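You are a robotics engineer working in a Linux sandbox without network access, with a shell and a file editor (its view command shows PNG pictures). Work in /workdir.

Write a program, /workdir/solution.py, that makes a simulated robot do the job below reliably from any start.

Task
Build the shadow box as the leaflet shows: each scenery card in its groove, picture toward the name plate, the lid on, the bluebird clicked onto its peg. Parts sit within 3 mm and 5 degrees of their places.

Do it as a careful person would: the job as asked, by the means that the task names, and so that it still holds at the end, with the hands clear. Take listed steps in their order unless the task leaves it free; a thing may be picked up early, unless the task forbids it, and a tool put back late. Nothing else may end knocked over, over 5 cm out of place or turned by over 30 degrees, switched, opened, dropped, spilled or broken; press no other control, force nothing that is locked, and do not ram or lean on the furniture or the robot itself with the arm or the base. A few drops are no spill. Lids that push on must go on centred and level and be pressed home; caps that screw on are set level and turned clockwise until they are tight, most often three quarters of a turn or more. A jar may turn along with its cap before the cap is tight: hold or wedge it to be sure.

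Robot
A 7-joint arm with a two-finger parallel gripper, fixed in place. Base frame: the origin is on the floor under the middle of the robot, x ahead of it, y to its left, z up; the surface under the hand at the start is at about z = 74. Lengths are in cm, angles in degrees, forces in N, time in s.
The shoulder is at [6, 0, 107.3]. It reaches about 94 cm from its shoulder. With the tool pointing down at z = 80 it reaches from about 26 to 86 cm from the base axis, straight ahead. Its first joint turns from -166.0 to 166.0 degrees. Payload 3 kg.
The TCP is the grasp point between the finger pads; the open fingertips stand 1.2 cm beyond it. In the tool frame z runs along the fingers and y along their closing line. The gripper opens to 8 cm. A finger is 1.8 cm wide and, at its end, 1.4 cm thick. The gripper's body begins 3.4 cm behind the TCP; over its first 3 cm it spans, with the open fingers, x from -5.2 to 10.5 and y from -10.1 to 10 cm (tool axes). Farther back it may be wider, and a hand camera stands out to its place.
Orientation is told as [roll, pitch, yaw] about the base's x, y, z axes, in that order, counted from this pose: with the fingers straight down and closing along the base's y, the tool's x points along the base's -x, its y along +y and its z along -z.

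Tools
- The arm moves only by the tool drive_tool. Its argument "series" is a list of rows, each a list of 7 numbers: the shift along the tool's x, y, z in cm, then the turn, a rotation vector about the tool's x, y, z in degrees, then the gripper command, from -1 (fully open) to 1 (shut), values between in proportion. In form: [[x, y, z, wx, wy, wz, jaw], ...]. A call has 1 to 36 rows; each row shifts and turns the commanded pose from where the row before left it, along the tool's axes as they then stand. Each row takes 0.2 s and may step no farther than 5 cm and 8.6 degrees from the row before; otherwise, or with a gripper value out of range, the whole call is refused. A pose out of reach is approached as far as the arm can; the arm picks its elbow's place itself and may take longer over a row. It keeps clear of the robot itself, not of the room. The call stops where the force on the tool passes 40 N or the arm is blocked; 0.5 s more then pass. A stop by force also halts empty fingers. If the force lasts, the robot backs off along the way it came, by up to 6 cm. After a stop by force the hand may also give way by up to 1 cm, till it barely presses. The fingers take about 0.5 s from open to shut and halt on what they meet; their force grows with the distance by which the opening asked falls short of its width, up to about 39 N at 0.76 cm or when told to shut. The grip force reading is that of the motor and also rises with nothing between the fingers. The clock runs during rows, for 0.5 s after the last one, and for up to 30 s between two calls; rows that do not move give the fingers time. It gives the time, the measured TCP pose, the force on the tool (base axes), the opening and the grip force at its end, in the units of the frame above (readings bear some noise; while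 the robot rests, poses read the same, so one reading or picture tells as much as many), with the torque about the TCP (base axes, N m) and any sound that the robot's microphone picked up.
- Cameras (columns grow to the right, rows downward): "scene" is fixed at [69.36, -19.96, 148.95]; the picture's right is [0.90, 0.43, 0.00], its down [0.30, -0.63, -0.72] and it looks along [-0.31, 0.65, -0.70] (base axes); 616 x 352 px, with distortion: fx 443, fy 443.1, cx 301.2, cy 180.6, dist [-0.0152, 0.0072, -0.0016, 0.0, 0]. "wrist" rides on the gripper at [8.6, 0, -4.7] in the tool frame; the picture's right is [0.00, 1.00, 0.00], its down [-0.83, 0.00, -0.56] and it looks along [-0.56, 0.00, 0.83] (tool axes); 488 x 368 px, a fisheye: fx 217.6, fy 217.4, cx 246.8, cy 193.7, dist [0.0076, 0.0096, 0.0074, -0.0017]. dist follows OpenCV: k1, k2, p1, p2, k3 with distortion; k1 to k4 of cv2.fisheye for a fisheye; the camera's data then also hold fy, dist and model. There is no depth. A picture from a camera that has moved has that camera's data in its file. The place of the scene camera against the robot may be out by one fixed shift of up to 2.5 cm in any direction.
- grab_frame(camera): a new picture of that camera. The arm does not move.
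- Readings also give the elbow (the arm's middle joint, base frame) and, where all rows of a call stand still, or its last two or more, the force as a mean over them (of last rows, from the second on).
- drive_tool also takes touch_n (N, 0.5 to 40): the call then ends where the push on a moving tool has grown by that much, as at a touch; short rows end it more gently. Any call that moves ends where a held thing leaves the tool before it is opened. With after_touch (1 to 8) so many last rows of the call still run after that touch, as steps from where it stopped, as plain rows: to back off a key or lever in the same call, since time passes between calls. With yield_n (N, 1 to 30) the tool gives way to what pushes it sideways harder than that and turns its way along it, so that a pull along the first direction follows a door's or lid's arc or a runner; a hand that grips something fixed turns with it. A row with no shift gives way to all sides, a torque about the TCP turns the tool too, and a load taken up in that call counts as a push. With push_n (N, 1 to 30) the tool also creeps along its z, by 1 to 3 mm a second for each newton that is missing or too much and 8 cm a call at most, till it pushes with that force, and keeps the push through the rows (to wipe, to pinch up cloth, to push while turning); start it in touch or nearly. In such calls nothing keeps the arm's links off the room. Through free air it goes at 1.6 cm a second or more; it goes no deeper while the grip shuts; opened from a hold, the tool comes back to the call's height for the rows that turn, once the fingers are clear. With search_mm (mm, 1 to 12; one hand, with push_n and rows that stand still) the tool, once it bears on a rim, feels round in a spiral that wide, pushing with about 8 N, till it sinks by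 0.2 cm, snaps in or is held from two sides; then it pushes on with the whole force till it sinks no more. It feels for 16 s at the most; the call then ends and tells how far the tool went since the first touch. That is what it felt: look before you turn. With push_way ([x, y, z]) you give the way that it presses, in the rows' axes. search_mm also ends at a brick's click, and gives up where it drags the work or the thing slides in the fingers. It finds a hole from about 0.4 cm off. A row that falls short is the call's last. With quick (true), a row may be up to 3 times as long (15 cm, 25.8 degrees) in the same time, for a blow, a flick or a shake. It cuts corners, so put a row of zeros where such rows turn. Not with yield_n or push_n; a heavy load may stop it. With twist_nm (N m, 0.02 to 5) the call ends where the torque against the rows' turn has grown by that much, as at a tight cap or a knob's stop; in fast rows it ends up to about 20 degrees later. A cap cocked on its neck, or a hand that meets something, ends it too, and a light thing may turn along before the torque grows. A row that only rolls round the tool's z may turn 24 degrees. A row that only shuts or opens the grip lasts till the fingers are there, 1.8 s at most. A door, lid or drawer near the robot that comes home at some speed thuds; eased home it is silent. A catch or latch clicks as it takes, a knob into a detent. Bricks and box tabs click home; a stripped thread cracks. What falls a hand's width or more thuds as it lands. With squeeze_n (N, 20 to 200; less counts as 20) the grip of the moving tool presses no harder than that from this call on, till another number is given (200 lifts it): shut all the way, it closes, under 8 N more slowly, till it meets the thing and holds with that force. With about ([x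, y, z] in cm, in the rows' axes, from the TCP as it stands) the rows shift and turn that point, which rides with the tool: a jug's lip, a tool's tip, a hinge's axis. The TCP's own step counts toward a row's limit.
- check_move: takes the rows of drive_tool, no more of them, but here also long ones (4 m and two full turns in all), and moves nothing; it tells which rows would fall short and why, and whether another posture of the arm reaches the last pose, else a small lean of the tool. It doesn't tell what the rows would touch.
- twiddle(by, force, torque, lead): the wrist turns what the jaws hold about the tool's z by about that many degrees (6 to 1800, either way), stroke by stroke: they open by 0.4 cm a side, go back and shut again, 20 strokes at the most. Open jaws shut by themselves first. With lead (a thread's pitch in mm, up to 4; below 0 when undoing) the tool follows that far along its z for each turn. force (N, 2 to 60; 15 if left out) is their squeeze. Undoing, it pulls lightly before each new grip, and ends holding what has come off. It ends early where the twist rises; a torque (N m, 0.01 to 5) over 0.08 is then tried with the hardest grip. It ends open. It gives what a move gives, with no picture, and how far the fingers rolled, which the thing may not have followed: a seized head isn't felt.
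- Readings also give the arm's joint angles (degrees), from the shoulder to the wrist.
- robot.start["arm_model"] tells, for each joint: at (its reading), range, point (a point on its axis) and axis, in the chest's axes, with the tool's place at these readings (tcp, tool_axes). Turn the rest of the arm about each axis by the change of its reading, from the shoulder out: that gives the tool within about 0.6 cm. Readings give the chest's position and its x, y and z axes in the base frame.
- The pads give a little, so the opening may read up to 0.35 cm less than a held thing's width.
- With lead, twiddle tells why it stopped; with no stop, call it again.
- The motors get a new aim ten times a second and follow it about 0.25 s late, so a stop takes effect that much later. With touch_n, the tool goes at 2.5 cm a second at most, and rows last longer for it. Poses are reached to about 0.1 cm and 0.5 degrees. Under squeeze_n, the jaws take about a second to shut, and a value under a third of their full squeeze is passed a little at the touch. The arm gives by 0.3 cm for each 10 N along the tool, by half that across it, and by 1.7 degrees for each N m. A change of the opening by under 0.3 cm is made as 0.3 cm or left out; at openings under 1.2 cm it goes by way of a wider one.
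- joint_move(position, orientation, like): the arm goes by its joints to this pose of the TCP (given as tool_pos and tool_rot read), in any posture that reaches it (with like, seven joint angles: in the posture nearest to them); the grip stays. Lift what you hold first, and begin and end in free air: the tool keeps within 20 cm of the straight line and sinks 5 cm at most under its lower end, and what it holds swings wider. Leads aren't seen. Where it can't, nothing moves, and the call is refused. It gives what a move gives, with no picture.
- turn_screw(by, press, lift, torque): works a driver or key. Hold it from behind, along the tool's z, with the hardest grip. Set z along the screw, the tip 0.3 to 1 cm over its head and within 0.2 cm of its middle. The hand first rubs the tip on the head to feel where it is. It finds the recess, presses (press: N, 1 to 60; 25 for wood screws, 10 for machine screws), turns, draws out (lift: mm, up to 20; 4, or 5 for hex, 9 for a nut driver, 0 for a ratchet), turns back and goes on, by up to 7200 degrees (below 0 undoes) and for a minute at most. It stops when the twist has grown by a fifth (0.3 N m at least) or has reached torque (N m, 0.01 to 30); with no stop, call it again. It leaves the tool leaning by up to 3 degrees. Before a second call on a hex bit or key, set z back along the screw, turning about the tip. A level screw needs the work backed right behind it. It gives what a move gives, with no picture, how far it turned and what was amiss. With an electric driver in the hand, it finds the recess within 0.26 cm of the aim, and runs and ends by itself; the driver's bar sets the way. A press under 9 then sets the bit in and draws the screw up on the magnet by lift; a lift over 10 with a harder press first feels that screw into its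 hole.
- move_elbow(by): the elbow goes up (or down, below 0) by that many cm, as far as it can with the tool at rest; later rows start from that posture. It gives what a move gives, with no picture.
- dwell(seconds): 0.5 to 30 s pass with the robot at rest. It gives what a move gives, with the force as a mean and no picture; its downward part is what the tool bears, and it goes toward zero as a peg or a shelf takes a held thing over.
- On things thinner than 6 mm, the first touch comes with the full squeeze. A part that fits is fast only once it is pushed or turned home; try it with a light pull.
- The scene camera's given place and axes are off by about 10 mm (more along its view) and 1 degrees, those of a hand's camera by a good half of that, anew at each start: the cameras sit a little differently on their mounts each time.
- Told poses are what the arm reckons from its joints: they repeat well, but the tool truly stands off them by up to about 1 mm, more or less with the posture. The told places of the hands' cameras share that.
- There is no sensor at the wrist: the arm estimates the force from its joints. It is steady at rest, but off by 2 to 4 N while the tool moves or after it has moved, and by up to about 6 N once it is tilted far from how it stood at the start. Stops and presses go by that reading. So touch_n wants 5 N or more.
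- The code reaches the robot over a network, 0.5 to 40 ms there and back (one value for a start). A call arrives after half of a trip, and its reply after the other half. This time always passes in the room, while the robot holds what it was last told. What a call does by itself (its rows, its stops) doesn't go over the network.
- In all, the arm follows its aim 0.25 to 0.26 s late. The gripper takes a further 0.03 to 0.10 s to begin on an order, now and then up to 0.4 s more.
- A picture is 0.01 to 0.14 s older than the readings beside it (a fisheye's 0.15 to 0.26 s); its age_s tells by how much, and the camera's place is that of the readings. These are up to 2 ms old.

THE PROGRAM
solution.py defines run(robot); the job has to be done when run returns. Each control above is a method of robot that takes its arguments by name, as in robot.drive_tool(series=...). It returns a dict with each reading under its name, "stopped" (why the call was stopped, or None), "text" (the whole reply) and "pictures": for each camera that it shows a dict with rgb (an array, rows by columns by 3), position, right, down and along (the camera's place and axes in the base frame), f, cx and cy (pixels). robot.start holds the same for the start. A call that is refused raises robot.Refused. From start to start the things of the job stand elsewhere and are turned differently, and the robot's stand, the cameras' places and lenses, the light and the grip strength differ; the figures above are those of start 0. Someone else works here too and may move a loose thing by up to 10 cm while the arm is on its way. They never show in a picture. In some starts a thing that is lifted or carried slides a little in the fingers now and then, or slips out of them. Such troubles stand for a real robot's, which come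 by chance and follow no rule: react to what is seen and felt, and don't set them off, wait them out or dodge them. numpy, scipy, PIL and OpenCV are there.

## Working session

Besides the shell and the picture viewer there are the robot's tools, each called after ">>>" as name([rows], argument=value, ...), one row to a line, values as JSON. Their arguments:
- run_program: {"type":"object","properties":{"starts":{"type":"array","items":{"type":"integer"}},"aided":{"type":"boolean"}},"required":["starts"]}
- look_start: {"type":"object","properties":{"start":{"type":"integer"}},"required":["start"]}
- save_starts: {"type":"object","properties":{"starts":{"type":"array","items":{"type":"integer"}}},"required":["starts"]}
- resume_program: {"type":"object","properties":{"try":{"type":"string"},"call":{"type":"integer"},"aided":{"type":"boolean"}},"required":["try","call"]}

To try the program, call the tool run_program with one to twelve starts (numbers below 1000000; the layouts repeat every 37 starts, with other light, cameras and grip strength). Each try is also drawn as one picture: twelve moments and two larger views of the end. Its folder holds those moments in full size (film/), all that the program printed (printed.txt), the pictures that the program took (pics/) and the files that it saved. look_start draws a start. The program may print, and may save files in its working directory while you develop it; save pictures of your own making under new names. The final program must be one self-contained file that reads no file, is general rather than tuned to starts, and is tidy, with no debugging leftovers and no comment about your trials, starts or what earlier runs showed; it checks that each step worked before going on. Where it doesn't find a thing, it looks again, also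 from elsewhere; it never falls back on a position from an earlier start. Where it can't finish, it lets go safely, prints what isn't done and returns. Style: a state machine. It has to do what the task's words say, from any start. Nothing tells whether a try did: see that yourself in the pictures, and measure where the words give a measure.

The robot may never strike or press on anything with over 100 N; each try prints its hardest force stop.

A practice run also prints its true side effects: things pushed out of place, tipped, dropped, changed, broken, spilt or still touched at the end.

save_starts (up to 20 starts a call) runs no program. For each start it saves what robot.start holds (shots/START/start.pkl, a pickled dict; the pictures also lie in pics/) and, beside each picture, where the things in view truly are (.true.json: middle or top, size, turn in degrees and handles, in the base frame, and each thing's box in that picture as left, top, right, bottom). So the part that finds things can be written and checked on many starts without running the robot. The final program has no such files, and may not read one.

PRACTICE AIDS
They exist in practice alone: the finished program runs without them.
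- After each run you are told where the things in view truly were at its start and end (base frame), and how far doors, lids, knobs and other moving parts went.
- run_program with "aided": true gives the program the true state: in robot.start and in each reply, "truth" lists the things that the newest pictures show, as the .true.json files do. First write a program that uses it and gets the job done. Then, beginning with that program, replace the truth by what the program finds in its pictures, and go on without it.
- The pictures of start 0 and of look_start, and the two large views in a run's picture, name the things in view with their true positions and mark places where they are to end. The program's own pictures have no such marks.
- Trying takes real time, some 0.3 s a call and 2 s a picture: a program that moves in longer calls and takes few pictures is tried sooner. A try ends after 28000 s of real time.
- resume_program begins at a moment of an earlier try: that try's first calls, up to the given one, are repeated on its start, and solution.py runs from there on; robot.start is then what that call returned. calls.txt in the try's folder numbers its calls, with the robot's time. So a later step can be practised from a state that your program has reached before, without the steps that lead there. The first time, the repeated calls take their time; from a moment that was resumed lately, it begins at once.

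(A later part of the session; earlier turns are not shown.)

```bash
cd /workdir; cat src/50_match* src/60_arm*
```

```text
# ---------------------------------------------------------------- matching shapes to pictures

Sighting = namedtuple("Sighting", "pose score count")
Edges = namedtuple("Edges", "spots pixels normals weights expected")


def match_edges(view, shape, place, reach, screens):
    """For each edge spot in sight, the likeliest picture edge within reach pixels across it."""
    eye = apply(inverse(place), view.eye)
    index = shape.visible(eye)
    index = index[view.shows(apply(place, shape.spots[index]), screens)]
    spots = shape.spots[index]
    pixels = view.pixels(apply(place, spots))
    along = view.pixels(apply(place, spots + 0.02 * shape.tangents[index])) - pixels
    along /= np.linalg.norm(along, axis=1, keepdims=True) + 1e-9
    across = np.c_[-along[:, 1], along[:, 0]]
    before, after = (paint(shape.solids, eye, view.rays(pixels + d * across) @ place[:3, :3], place[2, :3])
                     for d in (-0.7, 0.7))
    outline = np.isnan(before[:, 0]) != np.isnan(after[:, 0])
    change = np.nan_to_num(after - before)
    useful = outline | (np.linalg.norm(change, axis=1) > 20)
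    spots, pixels, along, across, before, after, outline, change = (
        a[useful] for a in (spots, pixels, along, across, before, after, outline, change))

    steps = np.arange(-reach - 2, reach + 2.01, 0.5)
    line = pixels[:, None] + across[:, None] * steps[:, None]
    profile = sum(view.sample(line + d * along[:, None]) for d in (-1, 0, 1)) / 3
    slope = profile[:, 4:-2] - profile[:, 2:-4]
    change /= np.linalg.norm(change, axis=1, keepdims=True) + 1e-9
    strength = np.where(outline[:, None], np.linalg.norm(slope, axis=-1), np.einsum("nsc,nc->ns", slope, change))
    # On an outline the background is unknown, but the inner side should look more like the thing.
    own = np.nan_to_num(np.fmax(before, after))[:, None]
    likeness = unlikeness(profile[:, 6:], own) - unlikeness(profile[:, :-6], own)
    likeness *= np.where(np.isnan(after[:, :1]), 1, -1)
    belief = np.where(outline[:, None], np.clip(0.7 + 4 * likeness, 0.2, 1), 1)
    steps = steps[3:-3]
    merit = np.minimum(strength, 35) * belief * np.exp(-0.5 * (steps / (0.7 * reach)) ** 2)
    middle = strength[:, 1:-1]
    merit = np.where((middle >= strength[:, :-2]) & (middle > strength[:, 2:]) & (middle > 4), merit[:, 1:-1], 0)
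    row, best = np.arange(len(spots)), merit.argmax(1) + 1
    a, b, c = (strength[row, best + d] for d in (-1, 0, 1))
    offset = steps[best] + 0.25 * (a - c) / np.minimum(a - 2 * b + c, -1e-6)
    found = merit.max(1) > 0
    weights = np.minimum(b / 20, 1) * belief[row, best]
    return Edges(spots[found], (pixels + across * offset[:, None])[found], across[found], weights[found], len(spots))


def fit(shape, start, views, leeway, reaches=(5, 3, 2, 2), screens=(), mount_leeway=None):
    """Moves the shape from its start until its edges lie on those of the pictures.

    leeway holds the spread expected along and about the shape's axes. With mount_leeway the
    camera's seat on the hand is solved for too, and left in the views. The score is the share
    of the expected edges that the pictures bear out.
    """
    spread = np.array([*leeway, *(mount_leeway or ())], float)
    x, mount = np.zeros(len(spread)), views[0].mount

    def placed(x):
        if mount_leeway:
            for view in views:
                view.mount = mount @ nudge(x[6:])
        return start @ nudge(x[:6])

    def misses(x):
        place = placed(x)
        return np.concatenate([np.sum((view.pixels(apply(place, e.spots)) - e.pixels) * e.normals, 1)
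                               for view, e in zip(views, edges)])

    for reach in reaches:
        place = placed(x)
        edges = [match_edges(view, shape, place, reach, screens) for view in views]
        weights, miss = np.concatenate([e.weights for e in edges]), misses(x)
        slopes = np.stack([(misses(x + 1e-3 * axis) - miss) / 1e-3 for axis in np.eye(len(x))], 1)
        step = np.zeros(len(x))
        for _ in range(8):
            w = weights / (1 + ((miss + slopes @ step) / max(0.4, reach / 4)) ** 2)
            step = -np.linalg.solve(slopes.T @ (slopes * w[:, None]) + np.diag(spread ** -2.0),
                                    slopes.T @ (w * miss) + x / spread ** 2)
        x = x + step
    expected = sum(e.expected for e in edges)
    score = np.sum(np.minimum(2 * weights, 1) * (np.abs(misses(x)) < 0.8)) / max(expected, 1)
    return Sighting(placed(x), float(score), expected)


class Plan:
    """A grid of points on a level plane, for looking at pictures as if from straight above."""

    def __init__(self, place, half_length, half_width, cell):
        self.place, self.cell = place, cell
        self.xs, self.ys = np.arange(-half_length, half_length, cell), np.arange(-half_width, half_width, cell)
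        x, y = np.meshgrid(self.xs, self.ys)
        self.points = apply(place, np.stack([x, y, 0 * x], -1))

    def picture(self, view, screens=()):
        return view.sample(view.pixels(self.points)), view.shows(self.points, screens)

    def pose_at(self, row, column, yaw):
        return self.place @ flat(self.xs[column], self.ys[row], 0, yaw)


def correlate(image, kernel):
    return cv2.filter2D(np.float32(image), -1, np.float32(kernel), borderType=cv2.BORDER_CONSTANT)


def peaks(scores, plan, yaws, count, apart):
    """The poses of the best scores (by yaw, row and column), each well apart from the others."""
    scores, out, cells = scores.copy(), [], int(apart / plan.cell)
    for _ in range(count):
        k, row, column = np.unravel_index(scores.argmax(), scores.shape)
        out.append(plan.pose_at(row, column, yaws[k]))
        near = np.abs(wrap(2 * (yaws - yaws[k]))) < 40
        scores[near, max(row - cells, 0):row + cells + 1, max(column - cells, 0):column + cells + 1] = -np.inf
    return out


def search_board(views):
    """Where a board-sized patch is much bluer than the table round it."""
    plan = Plan(shift(30, 0, TABLE_LEVEL + BOARD_THICKNESS), 110, 130, 1.5)
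    x, y = np.meshgrid(*[np.arange(-36, 37) * plan.cell] * 2)
    yaws = np.arange(0, 180, 3.0)
    scores = np.zeros((len(yaws), *plan.points.shape[:2]))
    for view in views:
        rgb, seen = plan.picture(view)
        blue = np.log((rgb[..., 2] + 12) / (rgb[..., 0] + 12))
        seen &= rgb.sum(-1) > 60
        for k, yaw in enumerate(np.radians(yaws)):
            outside = np.maximum(np.abs(x * np.cos(yaw) + y * np.sin(yaw)) - BOARD_LENGTH / 2,
                                 np.abs(y * np.cos(yaw) - x * np.sin(yaw)) - BOARD_WIDTH / 2)
            means, shares = [], []
            for band in ((outside < 0) & (outside > -6), (outside > 0) & (outside < 4)):
                shares.append(correlate(seen, band / band.sum()))
                means.append(correlate(blue * seen, band / band.sum()) / np.maximum(shares[-1], 0.05))
            scores[k] += (means[0] - means[1]) * np.minimum(*shares)
    distance = np.linalg.norm(plan.points[..., :2], axis=-1)
    scores[:, (distance < 35) | (distance > 95)] = -np.inf
    return peaks(scores, plan, yaws, 1, 0)[0]


def search_outline(shape, level, views, area, half_length, half_width, count, screens=()):
    """Likely poses, up to a half turn, of a shape that stands on the area: by its edges at one level."""
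    plan = Plan(area @ shift(z=level), half_length + 13, half_width + 13, 0.3)
    field, weight = 0, 1e-6
    for view in views:
        rgb, seen = plan.picture(view, screens)
        slope = cv2.Sobel(rgb, cv2.CV_32F, 1, 0) / 8 + 1j * cv2.Sobel(rgb, cv2.CV_32F, 0, 1) / 8
        doubled = np.sum(slope ** 2, -1)
        trust = seen / np.sum((plan.points - view.eye) ** 2, -1) ** 2 * 1e6
        field, weight = field + trust * doubled / (np.abs(doubled) + 150), weight + trust
    field = [cv2.GaussianBlur(np.float32(part(field / weight)), None, 0.8) for part in (np.real, np.imag)]
    chosen = shape.usable & (np.abs(shape.spots[:, 2] - level) < 0.01)
    spots, tangents = shape.spots[chosen] @ [1, 1j, 0], shape.tangents[chosen] @ [1, 1j, 0]
    yaws, scores = np.arange(0, 180, 3.0), []
    for spin in np.exp(1j * np.radians(yaws)):
        kernel, cells = np.zeros((91, 91), complex), spots * spin / plan.cell
        np.add.at(kernel, (np.rint(cells.imag).astype(int) + 45, np.rint(cells.real).astype(int) + 45),
                  -(tangents * spin) ** 2)
        scores.append(correlate(field[0], kernel.real) + correlate(field[1], kernel.imag))
    scores = np.array(scores)
    scores[:, np.abs(plan.ys) > half_width] = scores[:, :, np.abs(plan.xs) > half_length] = -np.inf
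    return [place @ shift(z=-level) for place in peaks(scores, plan, yaws, count, 2.0)]


def best_of(sightings):
    return max(sightings, key=lambda s: s.score * min(s.count, 60))


def strip_end(view, card, corner, inward, sliding):
    """Where an edge of a card that is seen edge-on ends, sought as if the card had slid.

    Gives the picture row of that end, and how clearly it shows (0 to 1).
    """
    amounts = np.arange(-2, 2.01, 0.02)
    corners = corner + amounts[:, None] * sliding
    scale = norm(np.diff(view.pixels(apply(card, [corner, corner + 0.1 * inward])), axis=0)) / 0.1
    pixels = view.pixels(apply(card, corners[:, None] + (np.arange(-5.5, 6) / scale)[:, None] * inward))
    middle, left, right = (view.sample(pixels + (across, 0)) for across in (0, -4, 4))
    ridge = np.minimum(np.linalg.norm(middle - left, axis=-1), np.linalg.norm(middle - right, axis=-1))
    present = np.clip((ridge - 6) / 20, 0, 1)
    clear = present[:, 7:].mean(1) - present[:, :5].mean(1)
    rough = np.argmax(clear - 0.1 * np.abs(amounts))
    step = np.linalg.norm(middle[:, 6:8].mean(1) - middle[:, 4:6].mean(1), axis=-1)
    best = np.argmax(step * (np.abs(amounts - amounts[rough]) < 0.15))
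    return view.pixels(apply(card, corners[best]))[1], clear[rough]


def fit_held_card(view, card, colour):
    """The pose of a card in the fingers, from the line of its edge and the two ends of that line."""
    seen = fit(HELD_CARD_SHAPES[colour], card, [view], (0.01, 0.15, 0.01, 1, 0.01, 1), (4, 3, 2))
    x, z = np.array([np.sign(apply(inverse(card), view.eye)[0]), 0, 0]), np.array([0, 0, 1.0])
    corners = np.array([x * CARD_WIDTH / 2, z * CARD_HEIGHT - x * CARD_WIDTH / 2])
    rows, clear = np.transpose([strip_end(view, seen.pose, corners[0], z, x), strip_end(view, seen.pose, corners[1], x, z)])

    def slid(amounts):
        return seen.pose @ shift(amounts[0], 0, CARD_HEIGHT + amounts[1]) @ turn(y=amounts[2]) @ shift(z=-CARD_HEIGHT)

    def misses(amounts):
        found = (view.pixels(apply(slid(amounts), corners))[:, 1] - rows) / (0.3, 0.7)
        return np.r_[found * (clear > 0.5), amounts / (0.2, 0.4, 1.0)]

    return Sighting(slid(least_squares(misses, np.zeros(3)).x), seen.score * (clear[0] > 0.5), seen.count)


# ---------------------------------------------------------------- the arm


class Setback(Exception):
    """A step did not work as it should."""


class Arm:
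    """Moves of the tool. Each is planned from the measured pose, which takes out steady errors."""

    WRIST_BACK, WRIST_ASIDE, STRETCH = 20.7, 8.8, 71.2
    ROLL_MIDDLE, ROLL_PLAY = -45.0, 168.0

    def __init__(self, robot):
        self.robot = robot
        self.sounds, self.from_camera = [], []
        self.note(robot.start)
        self.jaw = float(np.clip(1 - self.width / 4, -1, 1))
        self.shoulder = np.add(robot.start["chest position"], robot.start["arm_model"]["point"][0])

    def note(self, reading):
        turned = Rotation.from_euler("xyz", reading["tool_rot"], degrees=True).as_matrix()
        self.reading, self.tool, self.width = reading, pose(reading["tool_pos"], turned @ DOWN), reading["width"]
        self.sounds.append(str(reading.get("heard", "")))

    def steady(self, camera):
        """The told pose of the wrist camera bears less noise than the tool's own reading."""
        self.from_camera.append(difference(camera, self.tool))
        self.tool = camera @ nudge(np.mean(self.from_camera, axis=0))

    # ---- reach

    def azimuth(self, point):
        return np.degrees(np.arctan2(point[1] - self.shoulder[1], point[0] - self.shoulder[0]))

    def stretch(self, T):
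        """How far the wrist is from the shoulder at this pose of the tool."""
        x, y, z = apply(inverse(T), self.shoulder) + (0, 0, self.WRIST_BACK)
        return np.hypot(np.hypot(x, y) - self.WRIST_ASIDE, z)

    def roll(self, T):
        """About how far the last joint is from the middle of its range at this pose."""
        x, y, _ = apply(inverse(T), self.shoulder)
        return wrap(np.degrees(np.arctan2(-y, x)) - self.ROLL_MIDDLE)

    def reaches(self, *poses):
        return all(self.stretch(T) < self.STRETCH and abs(self.roll(T)) < self.ROLL_PLAY for T in poses)

    def manages(self, poses):
        """Asks the robot whether it can follow these poses from where it is."""
        rows = self.rows_through(poses[::-(len(poses) // 36 + 1)][::-1])
        return "every row is in reach" in self.robot.check_move(series=rows)["text"]

    # ---- paths

    def axes_at(self, point, spin, tilt):
        """Tool axes by their spin and their tilt from straight down, as the shoulder faces the point."""
        return rotation((0, 0, self.azimuth(point))) @ rotation(tilt) @ rotation((0, 0, -spin)) @ DOWN

    def spin_and_tilt(self, T):
        """The reverse of axes_at; of the spins a full turn apart, the one that the last joint allows."""
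        local = rotation((0, 0, -self.azimuth(T[:3, 3]))) @ T[:3, :3] @ DOWN
        _, _, z, w = Rotation.from_matrix(local).as_quat()
        joint = self.reading["joint angles"][6] if T is self.tool else self.ROLL_MIDDLE + self.roll(T)
        spin = joint + wrap(-2 * np.degrees(np.arctan2(z, w)) - joint)
        return np.r_[spin, rotation_vector(local @ rotation((0, 0, spin)))]

    def route(self, start, target, clearance, hull):
        """Up until the hull's points (in tool axes) are over the clearance, across, and down to the target."""
        first, last = (np.r_[T[:3, 3], self.spin_and_tilt(T)] for T in (start, target))
        count = int(max(norm((last - first)[:3]) / 3.5, norm((last - first)[3:]) / 7)) + 2
        across = [pose(s[:3], self.axes_at(s[:3], s[3], s[4:])) for s in np.linspace(first, last, count)]
        level = clearance - min((hull @ T[2, :3]).min() for T in across)
        for T, height in zip(across, np.linspace(max(first[2], level), max(last[2], level), count)):
            T[2, 3] = height
        return self.lines(start, [*across, target])

    @staticmethod
    def lines(start, targets, step=3.8, swing=8.2):
        """Poses a row apart on the straight lines from the start through the targets."""
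        poses = [start]
        for target in targets:
            begin = poses[-1]
            way, spin = target[:3, 3] - begin[:3, 3], difference(begin, target)[3:]
            count = int(np.ceil(max(norm(way) / step, norm(spin) / swing) - 1e-6))
            poses += [pose(begin[:3, 3] + way * t / count, begin[:3, :3] @ rotation(spin * t / count))
                      for t in range(1, count + 1)]
        return poses[1:] or [start]

    def slid(self, target, point=(0, 0, 0)):
        """The present orientation, placed so that a point (in tool axes) is where the target would put it."""
        return pose(apply(target, point) - apply(self.tool, point)) @ self.tool

    def gaze(self, point, distance, spin=0.0, sideways=0.0, outward=0.0):
        """A tool pose in reach from which the wrist camera sees the point."""
        for more in range(0, 45, 5):
            axes = self.axes_at(point, spin, (sideways, -outward - more, 0))
            T = pose(point - axes @ (CAMERA_PLACE + distance * SIGHT_LINE), axes)
            if self.stretch(T) < self.STRETCH - 2.5:
                break
        return T

    # ---- moves

    def still(self, count):
        return [[0.0] * 6 + [self.jaw]] * count

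    def rows_through(self, poses):
        return [[*map(float, difference(a, b)), self.jaw] for a, b in zip([self.tool, *poses], poses)]

    def drive(self, rows, **options):
        """Sends the rows; tells whether a touch that was asked for ended them."""
        for first in range(0, len(rows), 36):
            self.note(self.robot.drive_tool(series=rows[first:first + 36], **options))
            stopped = self.reading["stopped"]
            if stopped and "as much as was asked" in stopped:
                return True
            if stopped or "out of reach" in self.reading["text"]:
                raise Setback(stopped or "a pose is out of reach")
        return False

    def follow(self, poses):
        self.drive(self.rows_through(poses) + self.still(2))
        miss = difference(poses[-1], self.tool)
        if norm(miss[:3]) > 1.5 or norm(miss[3:]) > 4:
            raise Setback("the arm fell short of its aim")

    def move(self, *targets, step=3.8):
        self.follow(self.lines(self.tool, targets, step))

    def rise(self, height):
        """Gently for the first stretch, where the fingers or their load are still among things."""
        gentle = self.lines(self.tool, [shift(z=min(height, 2)) @ self.tool], 0.7)
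        self.follow(gentle + self.lines(gentle[-1], [shift(z=height) @ self.tool], 2.5))

    def feel(self, *targets, force=8.0, step=0.5):
        """Goes straight to the targets unless something is in the way; tells whether something is.

        The force is only an estimate, so a touch counts when it comes twice at one place.
        """
        before = None
        for _ in range(4):
            if not self.drive(self.rows_through(self.lines(self.tool, targets, step)), touch_n=force):
                return False
            if before is not None and norm(difference(before, self.tool)[:3]) < 0.25:
                break
            before, targets = self.tool, targets[-1:]
        return True

    def press(self, force):
        """Presses straight down with about this force."""
        below = shift(z=-0.8 - 0.04 * force) @ self.tool
        self.drive(self.rows_through(self.lines(self.tool, [below], 0.12)), touch_n=force)

    def seek(self, millimetres):
        """Feels round for the opening under the load, and eases off again."""
        down = [float(v) for v in -self.tool[2, :3]]
        self.note(self.robot.drive_tool(series=self.still(10), push_n=9, search_mm=millimetres, push_way=down))
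        self.drive(self.rows_through([shift(z=0.25) @ self.tool]) + self.still(2))

    def grip(self, opening):
        self.jaw = float(1 - opening / 4)
        self.drive(self.still(5))
```

```bash
cd /workdir; cat src/70_bench*
```

```text
# ---------------------------------------------------------------- finding the things


def grid(xs, ys, zs):
    return np.stack(np.meshgrid(xs, ys, zs), -1).reshape(-1, 3)


def colours_at(views, points, screens=()):
    """The colours of those of the points that the views show."""
    seen = [view.sample(view.pixels(points[view.shows(points, screens)])) for view in views]
    return np.vstack([np.zeros((0, 3)), *seen])


def bird_paint(rgb):
    """Masks of what looks like the bird's blue and like its orange."""
    red, blue, _ = np.moveaxis(tint(rgb), -1, 0)
    return (blue - red > 0.55) & (blue > 0.2), (red > 0.45) & (blue < -0.3) & (rgb[..., 0] > 110)


def face_costs(card, views, screens=()):
    """How unlike each of the cards this one looks: as it is taken to stand, and turned round."""
    costs = np.zeros((2, len(CARDS)))
    for face, side in enumerate((-1, 1)):
        band = apply(card, grid(np.arange(-5.5, 5.6, 0.5), side * 0.12, (9.0, 9.25, 9.5)))
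        ways = [apply(inverse(card), view.eye) - (0, 0, CARD_HEIGHT) for view in views]
        facing = [view for view, way in zip(views, ways) if side * way[1] > 0.25 * norm(way)]
        colours = colours_at(facing, band, screens)
        if len(colours) > 10:
            seen = np.median(colours, axis=0)
            costs[face] += [unlikeness(seen, CARD_COLOURS[colour]) for colour in CARDS]
            costs[1 - face] += unlikeness(seen, CARD_BACK)
    return costs


def plate_forward(frame, views):
    """Of the frame's two possible ways round, the one with the name plate where wood and brass show."""
    def plate_likeness(place):
        points = apply(place, grid(np.arange(-5.5, 5.6, 0.5), (-9.9, -9.5, -9.1), 1.25))
        colours = colours_at(views, points, [(FRAME_BULK[:1], place)])
        likeness = unlikeness(colours, MAT) - np.minimum(unlikeness(colours, BRASS), unlikeness(colours, WALNUT))
        return np.sum(likeness) / (len(colours) + 10)

    return max((frame, frame @ turn(z=180)), key=plate_likeness)


class Bench:
    """What is known of the things on the table, and the ways of looking for them."""

    def __init__(self, robot, arm):
        self.robot, self.arm = robot, arm
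        self.gains, self.mount = np.ones(3), np.eye(4)
        self.board = self.frame = self.lid = self.bird = None
        self.waiting = {}  # colour: pose on the board, of the cards that are in their stands
        self.placed = []  # the parts that are built in
        self.load, self.held = [], np.eye(4)  # the solids in the hand, and their pose in the tool's axes

    # ---- getting about

    def obstacles(self, *but):
        things = {colour: ([card_solid(colour)], self.board @ place) for colour, place in self.waiting.items()}
        things.update(stands=(STAND_BULK, self.board), frame=(FRAME_BULK, self.frame),
                      lid=(LID_BULK, self.lid), bird=(BIRD_BULK, self.bird))
        return [thing for name, thing in things.items() if name not in but and thing[1] is not None]

    def room(self, solids, place, *but):
        """The least gap between these solids and the known things."""
        return min(gap(solids, place, *thing) for thing in [*self.obstacles(*but), (KEEP_OUT, self.board)])

    def route(self, start, target):
        tops = [apply(place, corners_of(solids))[:, 2].max() for solids, place in self.obstacles()]
        hull = np.vstack([corners_of(whole_hand(8)), (0, 0, 3), *(apply(self.held, s.corners) for s in self.load)])
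        return self.arm.route(start, target, max(self.board[2, 3] + FRAME_HEIGHT, *tops) + 2.5, hull)

    def go(self, target):
        """Takes the hand and its load to the target, over everything."""
        self.arm.follow(self.route(self.arm.tool, target))

    def can_go(self, *targets):
        starts = [self.arm.tool, *targets]
        return self.arm.manages([T for start, target in zip(starts, targets) for T in self.route(start, target)])

    def mat_spots(self, margin):
        """Places on the mat that are this far inside its edges."""
        x, y = BOARD_LENGTH / 2 - margin, BOARD_WIDTH / 2 - margin
        return [self.board @ pose(point) for point in grid(np.linspace(-x, x, 19), np.linspace(-y, y, 5), 0)]

    # ---- pictures

    def look(self):
        view = View(self.robot.grab_frame(camera="wrist")["pictures"]["wrist"], self.gains)
        self.arm.steady(view.told)
        view.mount, tool = self.mount, self.arm.tool
        view.screens = [(finger_solids(self.arm.width, 0.3) + palm_solids(0.3), tool), (self.load, tool @ self.held)]
        return view

    def look_from(self, target):
        self.go(target)
        return self.look()

    def overview(self, spin):
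        spots = list(apply(self.board, [(x, 0, 0) for x in (-26, 0, 26)]))
        if norm(spots[0] - self.arm.tool[:3, 3]) > norm(spots[2] - self.arm.tool[:3, 3]):
            spots.reverse()
        return [self.look_from(self.arm.gaze(spot, 38, spin)) for spot in spots]

    def sweep(self):
        """Pictures of the table to either side of the hand, and one from the fixed camera."""
        views = [View(self.robot.grab_frame(camera="scene")["pictures"]["scene"], self.gains)]
        first = pose(self.robot.start["tool_pos"]) @ shift(z=6)
        for sideways in (-30, 30):
            views.append(self.look_from(first @ pose(axes=self.arm.axes_at(first[:3, 3], 0, (sideways, -20, 0)))))
        return views

    def balance(self, views):
        """Sets the colour gains so that the mat looks as it should."""
        colours = colours_at(views, apply(self.board, grid(np.arange(-40, 41), np.arange(-14, 15), 0)))
        blue = tint(colours) @ (-1, 1, 0)
        gains = MAT / np.median(colours[blue > np.median(blue)], axis=0)
        self.gains = self.gains * gains
        for view in views:
            view.rgb *= np.float32(gains)

    # ---- the board and the cards

    def find_board(self, views):
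        rough = search_board(views)
        best = best_of(fit(BOARD, rough @ turn(z=flip), views, (2, 2, 0.01, 0.01, 0.01, 3), (10, 7, 5, 3, 2))
                       for flip in (0, 180))
        if best.score < 0.2:
            raise Setback("the board is not in sight")
        self.board = best.pose

    def track_board(self, views):
        seen = fit(BOARD, self.board, views, (1, 1, 0.1, 0.1, 0.1, 2), (8, 5, 3, 2, 2), self.obstacles("stands"))
        self.board = upright(seen.pose)

    def sort_cards(self, stands):
        """Tells by their colours which card is in which of these stands."""
        cards = [self.board @ stand for stand in stands]
        middle = np.mean([card[:3, 3] for card in cards], axis=0) + (0, 0, CARD_HEIGHT)
        views = [self.look_from(self.arm.gaze(middle, 30, 0, 0, 25))]
        screens = [([card_solid(CARDS[0])], card) for card in cards]
        costs = np.array([face_costs(card, views, screens).min(0) for card in cards])[:, -len(cards):]
        self.waiting = {CARDS[-len(cards):][k]: stands[row] for row, k in zip(*linear_sum_assignment(costs))}

    # ---- the frame

    def groove(self, colour):
        return self.frame @ shift(0, GROOVES[CARDS.index(colour)], FRAME_FLOOR)

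    def fit_frame(self, start, views, leeway=(1, 1, 0.5, 0.5, 0.5, 4)):
        """The grooves repeat, so fits that start a groove further on compete with the plain one."""
        FRAME.cover = ROUGH_FRAME.cover = [card_solid(colour, y, FRAME_FLOOR)
                                           for colour, y in zip(CARDS, GROOVES) if colour in self.placed]
        screens = self.obstacles("frame", "stands", "lid", "bird")
        best = best_of(fit(ROUGH_FRAME, start @ shift(y=y), views, leeway, (6, 4, 2), screens) for y in (0, -2.4, 2.4))
        return fit(FRAME, best.pose, views, leeway, (3, 2, 2), screens)

    def search_frame(self, views):
        starts = search_outline(FRAME, FRAME_HEIGHT, views, self.board, 45, 20, 4)
        best = best_of(self.fit_frame(start, views) for start in starts)
        if best.score < 0.35:
            raise Setback("the frame is not in sight")
        self.frame = upright(plate_forward(best.pose, views))

    def calibrate(self):
        """Looks at the frame from several sides to learn how the camera sits on the hand."""
        views = []
        for angles in ((0, 0, 0), (45, 20, 0), (45, -20, 0), (-45, 0, 20), (-135, -20, 0), (-135, 20, 0)):
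            views.append(self.look_from(self.arm.gaze(apply(self.frame, (0, 0, 7)), 24, *angles)))
            single = self.fit_frame(self.frame, views[-1:])
            if single.score < 0.5 or norm(difference(self.frame, single.pose)[:3]) > 2.5:
                raise Setback("the frame is not where it was")
            joint = fit(FRAME, self.frame if len(views) > 1 else single.pose, views, (1, 1, 0.5, 0.3, 0.3, 3),
                        (10, 6, 4, 2, 2), self.obstacles("frame", "stands", "lid", "bird"), (0.7,) * 6)
            self.frame, self.mount = joint.pose, views[0].mount
        if joint.score < 0.65:
            raise Setback("the views of the frame do not agree")
        self.frame = upright(plate_forward(self.frame, views))

    def track_frame(self, view):
        """Brings the frame's pose up to date from a close view."""
        seen = self.fit_frame(self.frame, [view], (1, 1, 0.1, 0.03, 0.03, 4))
        if seen.score < 0.55 or norm(difference(self.frame, seen.pose)[:3]) > 1.0:
            raise Setback("the frame is not where it was")
        self.frame = upright(seen.pose)

    # ---- the lid

    def search_lid(self, views, heights):
        """Looks for the lid at these heights above the board."""
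        screens = self.obstacles("lid", "bird", "stands", "frame")
        best = best_of(fit(LID, start, views, (1, 1, 0.5, 3, 3, 4), (6, 4, 3, 2), screens + self.screens_at(height))
                       for height in heights
                       for start in search_outline(LID, LID_TOP, views, self.board @ shift(z=height), 55, 22, 4,
                                                   screens + self.screens_at(height)))
        if best.score < 0.45:
            raise Setback("the lid is not in sight")
        self.lid = best.pose

    def screens_at(self, height):
        return [(FRAME_BULK, self.frame)] if height < FRAME_HEIGHT / 2 else []

    def track_lid(self, view):
        screens = self.screens_at(self.lid[2, 3] - self.board[2, 3])
        if "bird" in self.placed:
            screens = [(BIRD_BULK, self.bird)]
        seen = fit(LID, self.lid, [view], (1, 1, 0.5, 3, 3, 4), (8, 5, 3, 2, 2), screens)
        if seen.score < 0.55:
            raise Setback("the lid is not where it was")
        self.lid = seen.pose

    def frame_under_lid(self):
        """The pose of the frame that goes with the lid's, turned as little as may be from what it was."""
        frame = upright(self.lid) @ shift(z=-LID_SEAT)
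        return max((frame, frame @ turn(z=180)), key=lambda T: T[:3, 0] @ self.frame[:3, 0])

    # ---- the bird

    def bird_spots(self, views):
        """Places on the table where blue and orange paint lie side by side, the likeliest first."""
        plan = Plan(self.board @ shift(z=1), 62, 27, 0.25)
        total, weight = 0, 1e-6
        for view in views:
            rgb, seen = plan.picture(view, self.obstacles("bird", "stands", "lid"))
            seen = cv2.erode(np.uint8(seen), np.ones((7, 7))).astype(bool) & (plan.ys < BOARD_WIDTH / 2 + 4)[:, None]
            blue, orange = (cv2.GaussianBlur(np.float32(seen & mask), None, 5) for mask in bird_paint(rgb))
            trust = seen / np.sum((plan.points - view.eye) ** 2, -1)
            total, weight = total + trust * blue * np.sqrt(orange + 0.002), weight + trust
        return [spot[:3, 3] for spot in peaks((total / weight)[None], plan, np.zeros(1), 3, 6.0)]

    def fit_bird(self, spot, views):
        """The pose of the bird near this spot, lying on either side or standing."""
        screens = self.obstacles("bird", "stands")
        normal, moment = np.zeros((3, 3)), np.zeros(3)
        for view in views:
            pixels = grid(np.arange(view.rgb.shape[1]), np.arange(view.rgb.shape[0]), 0)[:, :2]
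            points = view.on_level(pixels[np.logical_or(*bird_paint(view.rgb)).ravel()], spot[2] + 0.7)
            points = points[np.linalg.norm(points - spot, axis=1) < 5]
            points = points[view.shows(points, screens)]
            if len(points) < 100:
                return Sighting(pose(spot), 0.0, 0)
            ray = unit(points.mean(0) - view.eye)
            across = np.eye(3) - np.outer(ray, ray)
            normal, moment = normal + across, moment + across @ view.eye
        middle = np.linalg.solve(normal + 0.01 * np.eye(3), moment + 0.01 * spot)
        starts = [flat(*middle, yaw) @ turn(x=tilt) @ shift(z=-2.4) for yaw in range(0, 360, 20) for tilt in (99, -99, 0)]
        leeway = (0.5, 0.5, 0.5, 12, 12, 12)
        rough = sorted((fit(ROUGH_BIRD, start, views, leeway, (8, 5, 3), screens) for start in starts),
                       key=lambda s: -s.score)
        return best_of(fit(BIRD, s.pose, views, leeway, (5, 3, 2, 2), screens) for s in rough[:4])

    def look_at_bird(self, spot):
        """Two close views from as far apart as the things round it allow."""
        tools = [self.arm.gaze(spot, 22, spin, sideways, outward)
                 for spin in (0, -45, -90, 45, -135) for sideways in (-15, 0, 15) for outward in (0, 15)]
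        ring, back = spot + grid((-2.5, 2.5), (-2.5, 2.5), 0), inverse(self.frame)
        tools = [T for T in tools if self.arm.reaches(T) and self.room(whole_hand(8), T, "bird") > 2
                 and not hidden(FRAME_BULK[:1], apply(back @ T, CAMERA_PLACE), apply(back, ring)).any()]
        if not tools:
            return Sighting(pose(spot), 0.0, 0)
        pair = max(((a, b) for a in tools for b in tools), key=lambda pair: (
            min(norm(apply(pair[0], CAMERA_PLACE) - apply(pair[1], CAMERA_PLACE)), 14)
            - abs(self.arm.roll(pair[0]) - self.arm.roll(pair[1])) / 45
            - abs(self.arm.roll(pair[0]) - self.arm.roll(self.arm.tool)) / 90))
        return self.fit_bird(spot, [self.look_from(T) for T in pair])

    def search_bird(self, spots):
        for spot in spots:
            seen = self.look_at_bird(spot)
            if seen.score > 0.55:
                self.bird = seen.pose
                return
        raise Setback("the bird is not in sight")
```

```bash
cd /workdir; sed -n 1,300p src/80_job*
```

```text
# ---------------------------------------------------------------- grips

PARTS = (*CARDS, "lid", "bird")
CARD_GRIP = shift(z=CARD_HEIGHT - 0.3)
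LID_GRIP = shift(z=2.65)
BIRD_GRIP = shift(z=2.5)

# On a card's upper edge, ever further from the plain grip: tip in the stand, way off centre, lean of the hand.
CARD_GRIPS = ((0, 0, 0), (0, 4, 12), (0, 4.5, 20), (0, 5.2, 32), (1.2, 5.4, 33), (2.2, 5.6, 34))


def plain_grip(spin):
    return CARD_GRIP @ turn(z=spin) @ FLIP


def centred(held):
    """A flat thing's pose in the tool's axes once the pads have centred it and turned it parallel to themselves."""
    x, z = (held[:3, k] * (1, 0, 1) for k in (0, 2))
    return pose(held[:3, 3] * (1, 0, 1), Rotation.from_matrix(np.c_[x, np.cross(z, x), z]).as_matrix())


def is_plain(held):
    """Whether a card hangs straight from the middle of its upper edge."""
    grip = apply(inverse(held), (0, 0, 0)) - CARD_GRIP[:3, 3]
    return lean_of(held @ FLIP) < 3 and abs(grip[0]) < 1.0 and abs(grip[2]) < 0.7


def lowest(solids, place):
    return apply(place, corners_of(solids))[:, 2].min()


def resting(bird, held):
    """The held bird's pose, raised or lowered until it or a finger is just over level zero."""
    return shift(z=-min(lowest(BIRD.solids, bird) - 0.1, lowest(finger_solids(7.5), bird @ inverse(held)) - 0.2)) @ bird


def standing(held):
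    """The most upright rest that the hand can give the bird, from which it rocks onto its base; or None."""
    for tilt in sorted(range(-20, 21, 2), key=abs):
        bird = resting(turn(x=tilt), held)
        tool = bird @ inverse(held)
        if lowest(PALM + WRIST, tool) > 0.6 and lean_of(tool @ FLIP) < 60:
            return bird
    return None


def bird_pinches(bird, board):
    """Ways to take the lying bird, as merit, tool pose, opening and the width that the fingers should meet.

    A hand that leans toward the head and pinches beak and tail can stand it up; any other can only move it.
    """
    along = unit(bird[:3, 0] * (1, 1, 0))
    head = np.cross(along, UP) * np.sign(np.cross(along, UP) @ bird[:3, 2])
    for middle, closing, toward, opening, widths in (((0, 0, BIRD_TIPS), along, head, 7.5, (4.0, 5.2)),
                                                     ((-0.3, 0, 1.5), head, along, 6.6, (2.4, 4.1))):
        middle = apply(bird, middle)
        for lean, side in product((-30, -15, 0, 15, 22, 28, 36, 44), (1, -1)):
            down = -np.cos(np.radians(lean)) * UP - np.sin(np.radians(lean)) * toward
            axes = np.c_[np.cross(side * closing, down), side * closing, down]
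            for height in np.arange(0.5, 1.6, 0.1):
                tool = pose(middle + height * UP, axes)
                if gap(finger_solids(opening) + finger_solids(widths[0]), tool, GROUND, board) > 0.17:
                    break
            overlap = BIRD_THICKNESS / 2 - height + np.abs(axes[2, ::2]) @ (0.9, 1.2)
            if overlap > 0.5 and lowest(PALM + WRIST, tool) > board[2, 3] + 0.6:
                rest = standing(inverse(tool) @ bird)
                merit = 2 * min(overlap, 1.1) + (-abs(lean) / 30 if rest is None else 6 - lean_of(rest) / 20)
                yield merit, tool, opening, widths


# ---------------------------------------------------------------- the job


class Job:
    """A state machine: each state is a method that returns the next one. A setback leads to recover."""

    TRIES = 7

    def __init__(self, robot):
        self.robot = robot
        self.arm = Arm(robot)
        self.bench = Bench(robot, self.arm)
        self.surveyed = False
        self.setbacks = Counter()
        self.source = None  # where the tool took its load, the opening it came in with, and the load's width
        self.stand = None  # where on the board the card in the hand came from

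    def run(self):
        state = self.survey
        while state:
            try:
                state = state()
            except (Setback, self.robot.Refused) as trouble:
                step = self.part if self.surveyed else "survey"
                print(f"{step}: {trouble}")
                self.setbacks[step] += 1
                state = None if state == self.give_up else self.recover if self.setbacks[step] < self.TRIES else self.give_up
        missing = [part for part in PARTS if part not in self.bench.placed]
        print("Not done: " + ", ".join(missing) if missing else "The shadow box is built.")

    @property
    def part(self):
        """The part whose turn it is."""
        return next((part for part in PARTS if part not in self.bench.placed), None)

    def next_step(self):
        holding = bool(self.bench.load)
        if self.part in CARDS:
            return self.slot_card if holding else self.pick_card
        if self.part == "lid":
            return self.seat_lid if holding else self.pick_lid
        if self.part == "bird":
            return self.peg_bird if holding else self.find_bird
        return self.withdraw

    # ---- handling

    def shut_on(self, solids, place, opening, widths):
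        """Shuts the fingers and checks that they meet the width of the thing."""
        arm, bench = self.arm, self.bench
        arm.grip(0)
        if not widths[0] < arm.width < widths[1]:
            arm.grip(opening)
            raise Setback("the fingers did not get hold")
        bench.load, bench.held = solids, inverse(arm.tool) @ place
        self.source = arm.tool, opening, arm.width

    def take(self, solids, place, tool, opening, widths):
        """Comes down to the tool pose with the fingers at this opening, and shuts them."""
        self.arm.jaw = 1 - opening / 4
        self.arm.move(shift(z=3) @ tool, step=1.5)
        if self.arm.feel(self.arm.slid(tool)):
            raise Setback("the fingers met something")
        self.shut_on(solids, place, opening, widths)

    def let_go(self, opening):
        self.arm.grip(opening)
        self.bench.load = []

    def refit_load(self, shape, view, leeway, least):
        """Brings up to date how the load sits in the fingers."""
        view.screens = view.screens[:1]
        seen = fit(shape, self.arm.tool @ self.bench.held, [view], leeway, (10, 7, 5, 3, 2, 2))
        if seen.score > least:
            self.bench.held = inverse(self.arm.tool) @ seen.pose
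        return seen.score > least

    # ---- finding things, at the start and after a setback

    def survey(self):
        bench = self.bench
        bench.mount, bench.frame, bench.lid, bench.bird, bench.waiting = np.eye(4), None, None, None, {}
        bench.board = search_board([View(picture) for picture in self.robot.start["pictures"].values()])
        if self.setbacks["survey"] > 1:
            bench.board = search_board(bench.sweep())
        views = bench.overview(self.fresh_spin("survey"))
        bench.find_board(views)
        bench.balance(views)
        bench.search_frame(views)
        bench.calibrate()
        for view in views:
            view.mount = bench.mount
        bench.track_board(views)
        bench.sort_cards([shift(x, y) for x, y in STANDS])
        self.surveyed = True
        bench.search_lid(views, [0])
        bench.bird = pose(bench.bird_spots(views)[0])
        return self.next_step

    def fresh_spin(self, step):
        """Each new try looks from another side."""
        return (0, -45, -135, 45, -90)[self.setbacks[step] % 5]

    def recover(self):
        """Gets the hand clear, and finds everything anew."""
        arm, bench = self.arm, self.bench
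        if bench.load and arm.width < self.source[2] / 2:
            bench.load = []
            if self.part in CARDS:
                bench.waiting[self.part] = self.stand
        arm.rise(4)
        if not self.surveyed:
            return self.survey
        bench.go(shift(z=1) @ arm.tool)
        if not bench.load:
            arm.jaw = -1.0
        views = bench.overview(self.fresh_spin(self.part))
        bench.track_board(views)
        if "lid" in bench.placed:
            bench.search_lid(views, [LID_SEAT])
            bench.frame = plate_forward(bench.frame_under_lid(), views)
        else:
            bench.search_frame(views)
            if not (bench.load and self.part == "lid"):
                bench.search_lid(views, [0, LID_SEAT] if self.part == "lid" else [0])
        if self.part == "bird" and not bench.load:
            bench.search_bird(bench.bird_spots(views))
        elif self.part not in ("bird", None):
            bench.bird = pose(bench.bird_spots(views)[0])
        return self.next_step

    def give_up(self):
        """Puts back what is in the hand."""
        if self.bench.load:
            tool, opening, _ = self.source
            self.bench.go(shift(z=3) @ tool)
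            self.arm.feel(tool, step=0.3)
            self.let_go(opening)
        return self.withdraw()

    def withdraw(self):
        self.arm.rise(6)
        self.bench.go(shift(z=1) @ self.arm.tool)
        return None

    # ---- the cards

    def choose_card_grip(self, card):
        """The plainest grip that is in reach: how the fingers tip the card, and the tool's pose on it."""
        arm, bench = self.arm, self.bench
        near, groove = np.sign(apply(inverse(card), arm.shoulder)), bench.groove(self.part)
        spins = sorted((0, 180), key=lambda spin: max(abs(arm.roll(T @ plain_grip(spin))) for T in (card, groove)))
        for (tip, offset, lean), spin in product(CARD_GRIPS, spins):
            tipped = turn(x=-near[1] * tip)
            grip = shift(x=near[0] * offset) @ CARD_GRIP @ turn(y=near[0] * lean) @ turn(z=spin) @ FLIP
            tool = card @ tipped @ grip
            if (arm.reaches(tool, shift(z=14.5) @ tool) and bench.room(whole_hand(2.4), tool, self.part) > 0.55
                    and bench.can_go(tool, shift(z=14.5) @ tool, groove @ plain_grip(spin))):
                return tipped, grip
        raise Setback("the card is out of reach")

    def pick_card(self):
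        arm, bench, colour = self.arm, self.bench, self.part
        card = bench.board @ bench.waiting[colour]
        tipped, grip = self.choose_card_grip(card)
        near = np.sign(apply(inverse(card), arm.shoulder)[1])
        arm.jaw = -1.0
        views = [bench.look_from(card @ shift(y=near * 6.5, z=8) @ grip)]
        arm.move(card @ shift(y=near * 2.5, z=7) @ grip)
        views.append(bench.look())
        costs = face_costs(card, views)
        if costs[:, CARDS.index(colour)].argmin():
            bench.waiting[colour] = bench.waiting[colour] @ turn(z=180)
            raise Setback("the card faces the other way")
        seen = fit(CARD_SHAPES[colour], card, views, (1, 0.1, 0.05, 3, 0.05, 1), (6, 4, 3, 2, 2),
                   bench.obstacles(colour, "stands"))
        if seen.score < 0.55:
            raise Setback("the card is not in its stand")
        if costs[:, CARDS.index(colour)].min() > costs[:, CARDS.index(colour):].min() + 0.1:
            bench.sort_cards(list(bench.waiting.values()))
            raise Setback("another card is in this stand")
        card = upright(seen.pose) @ tipped
        self.take([card_solid(colour)], card, card @ grip, 2.4, (0.06, 0.4))
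        bench.held = centred(bench.held)
        self.stand = bench.waiting.pop(colour)
        arm.move(card @ shift(z=2.2) @ inverse(card) @ arm.tool, step=0.5)
        return self.slot_card

    def regrip_card(self):
        """Stands the card on the mat, loose between the fingers, and takes it anew by the plain grip."""
        arm, bench = self.arm, self.bench
        plain = plain_grip(180 * (bench.held[0, 0] > 0))
        ends = arm.tool[:3, 3], bench.frame[:3, 3]

        def bother(spot):
            return sum(norm(spot[:3, 3] - end) for end in ends) / 10 + abs(arm.roll(spot @ plain)) / 60

        def suits(spot):
            tools = spot @ inverse(bench.held), spot @ plain
            return (np.all(np.abs(apply(inverse(bench.board) @ spot, corners_of(bench.load))[:, :2])
                           < (BOARD_LENGTH / 2 - 1, BOARD_WIDTH / 2 - 1))
                    and all(arm.stretch(T) < 66 and abs(arm.roll(T)) < 135 for T in tools)
                    and bench.room(bench.load, spot) > 2.5 and all(bench.room(whole_hand(1.3), T) > 1.5 for T in tools)
                    and bench.can_go(tools[0]))

        spots = sorted((spot @ turn(z=yaw) for spot in bench.mat_spots(4) for yaw in range(0, 360, 30)), key=bother)
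        spot = next(filter(suits, spots), None)
        if spot is None:
            raise Setback("there is no room to stand the card")
        bench.go(shift(z=3) @ spot @ inverse(bench.held))
        touched = arm.feel(shift(z=-4.5) @ arm.tool, step=0.3)
        spot = upright(arm.tool @ bench.held)
        if not touched or spot[2, 3] - bench.board[2, 3] > 1.2:
            raise Setback("the card does not stand on the mat")
        spot[2, 3] = bench.board[2, 3]
        source = self.source
        self.let_go(1.25)
        bench.waiting[self.part] = self.stand
        arm.move(spot @ plain, step=1)
        self.shut_on([card_solid(self.part)], spot, 1.25, (0.06, 0.4))
        bench.held, self.source = centred(bench.held), source
        del bench.waiting[self.part]
        return self.slot_card

    def slot_card(self):
        arm, bench, colour = self.arm, self.bench, self.part
        depth = FRAME_HEIGHT - FRAME_FLOOR
```

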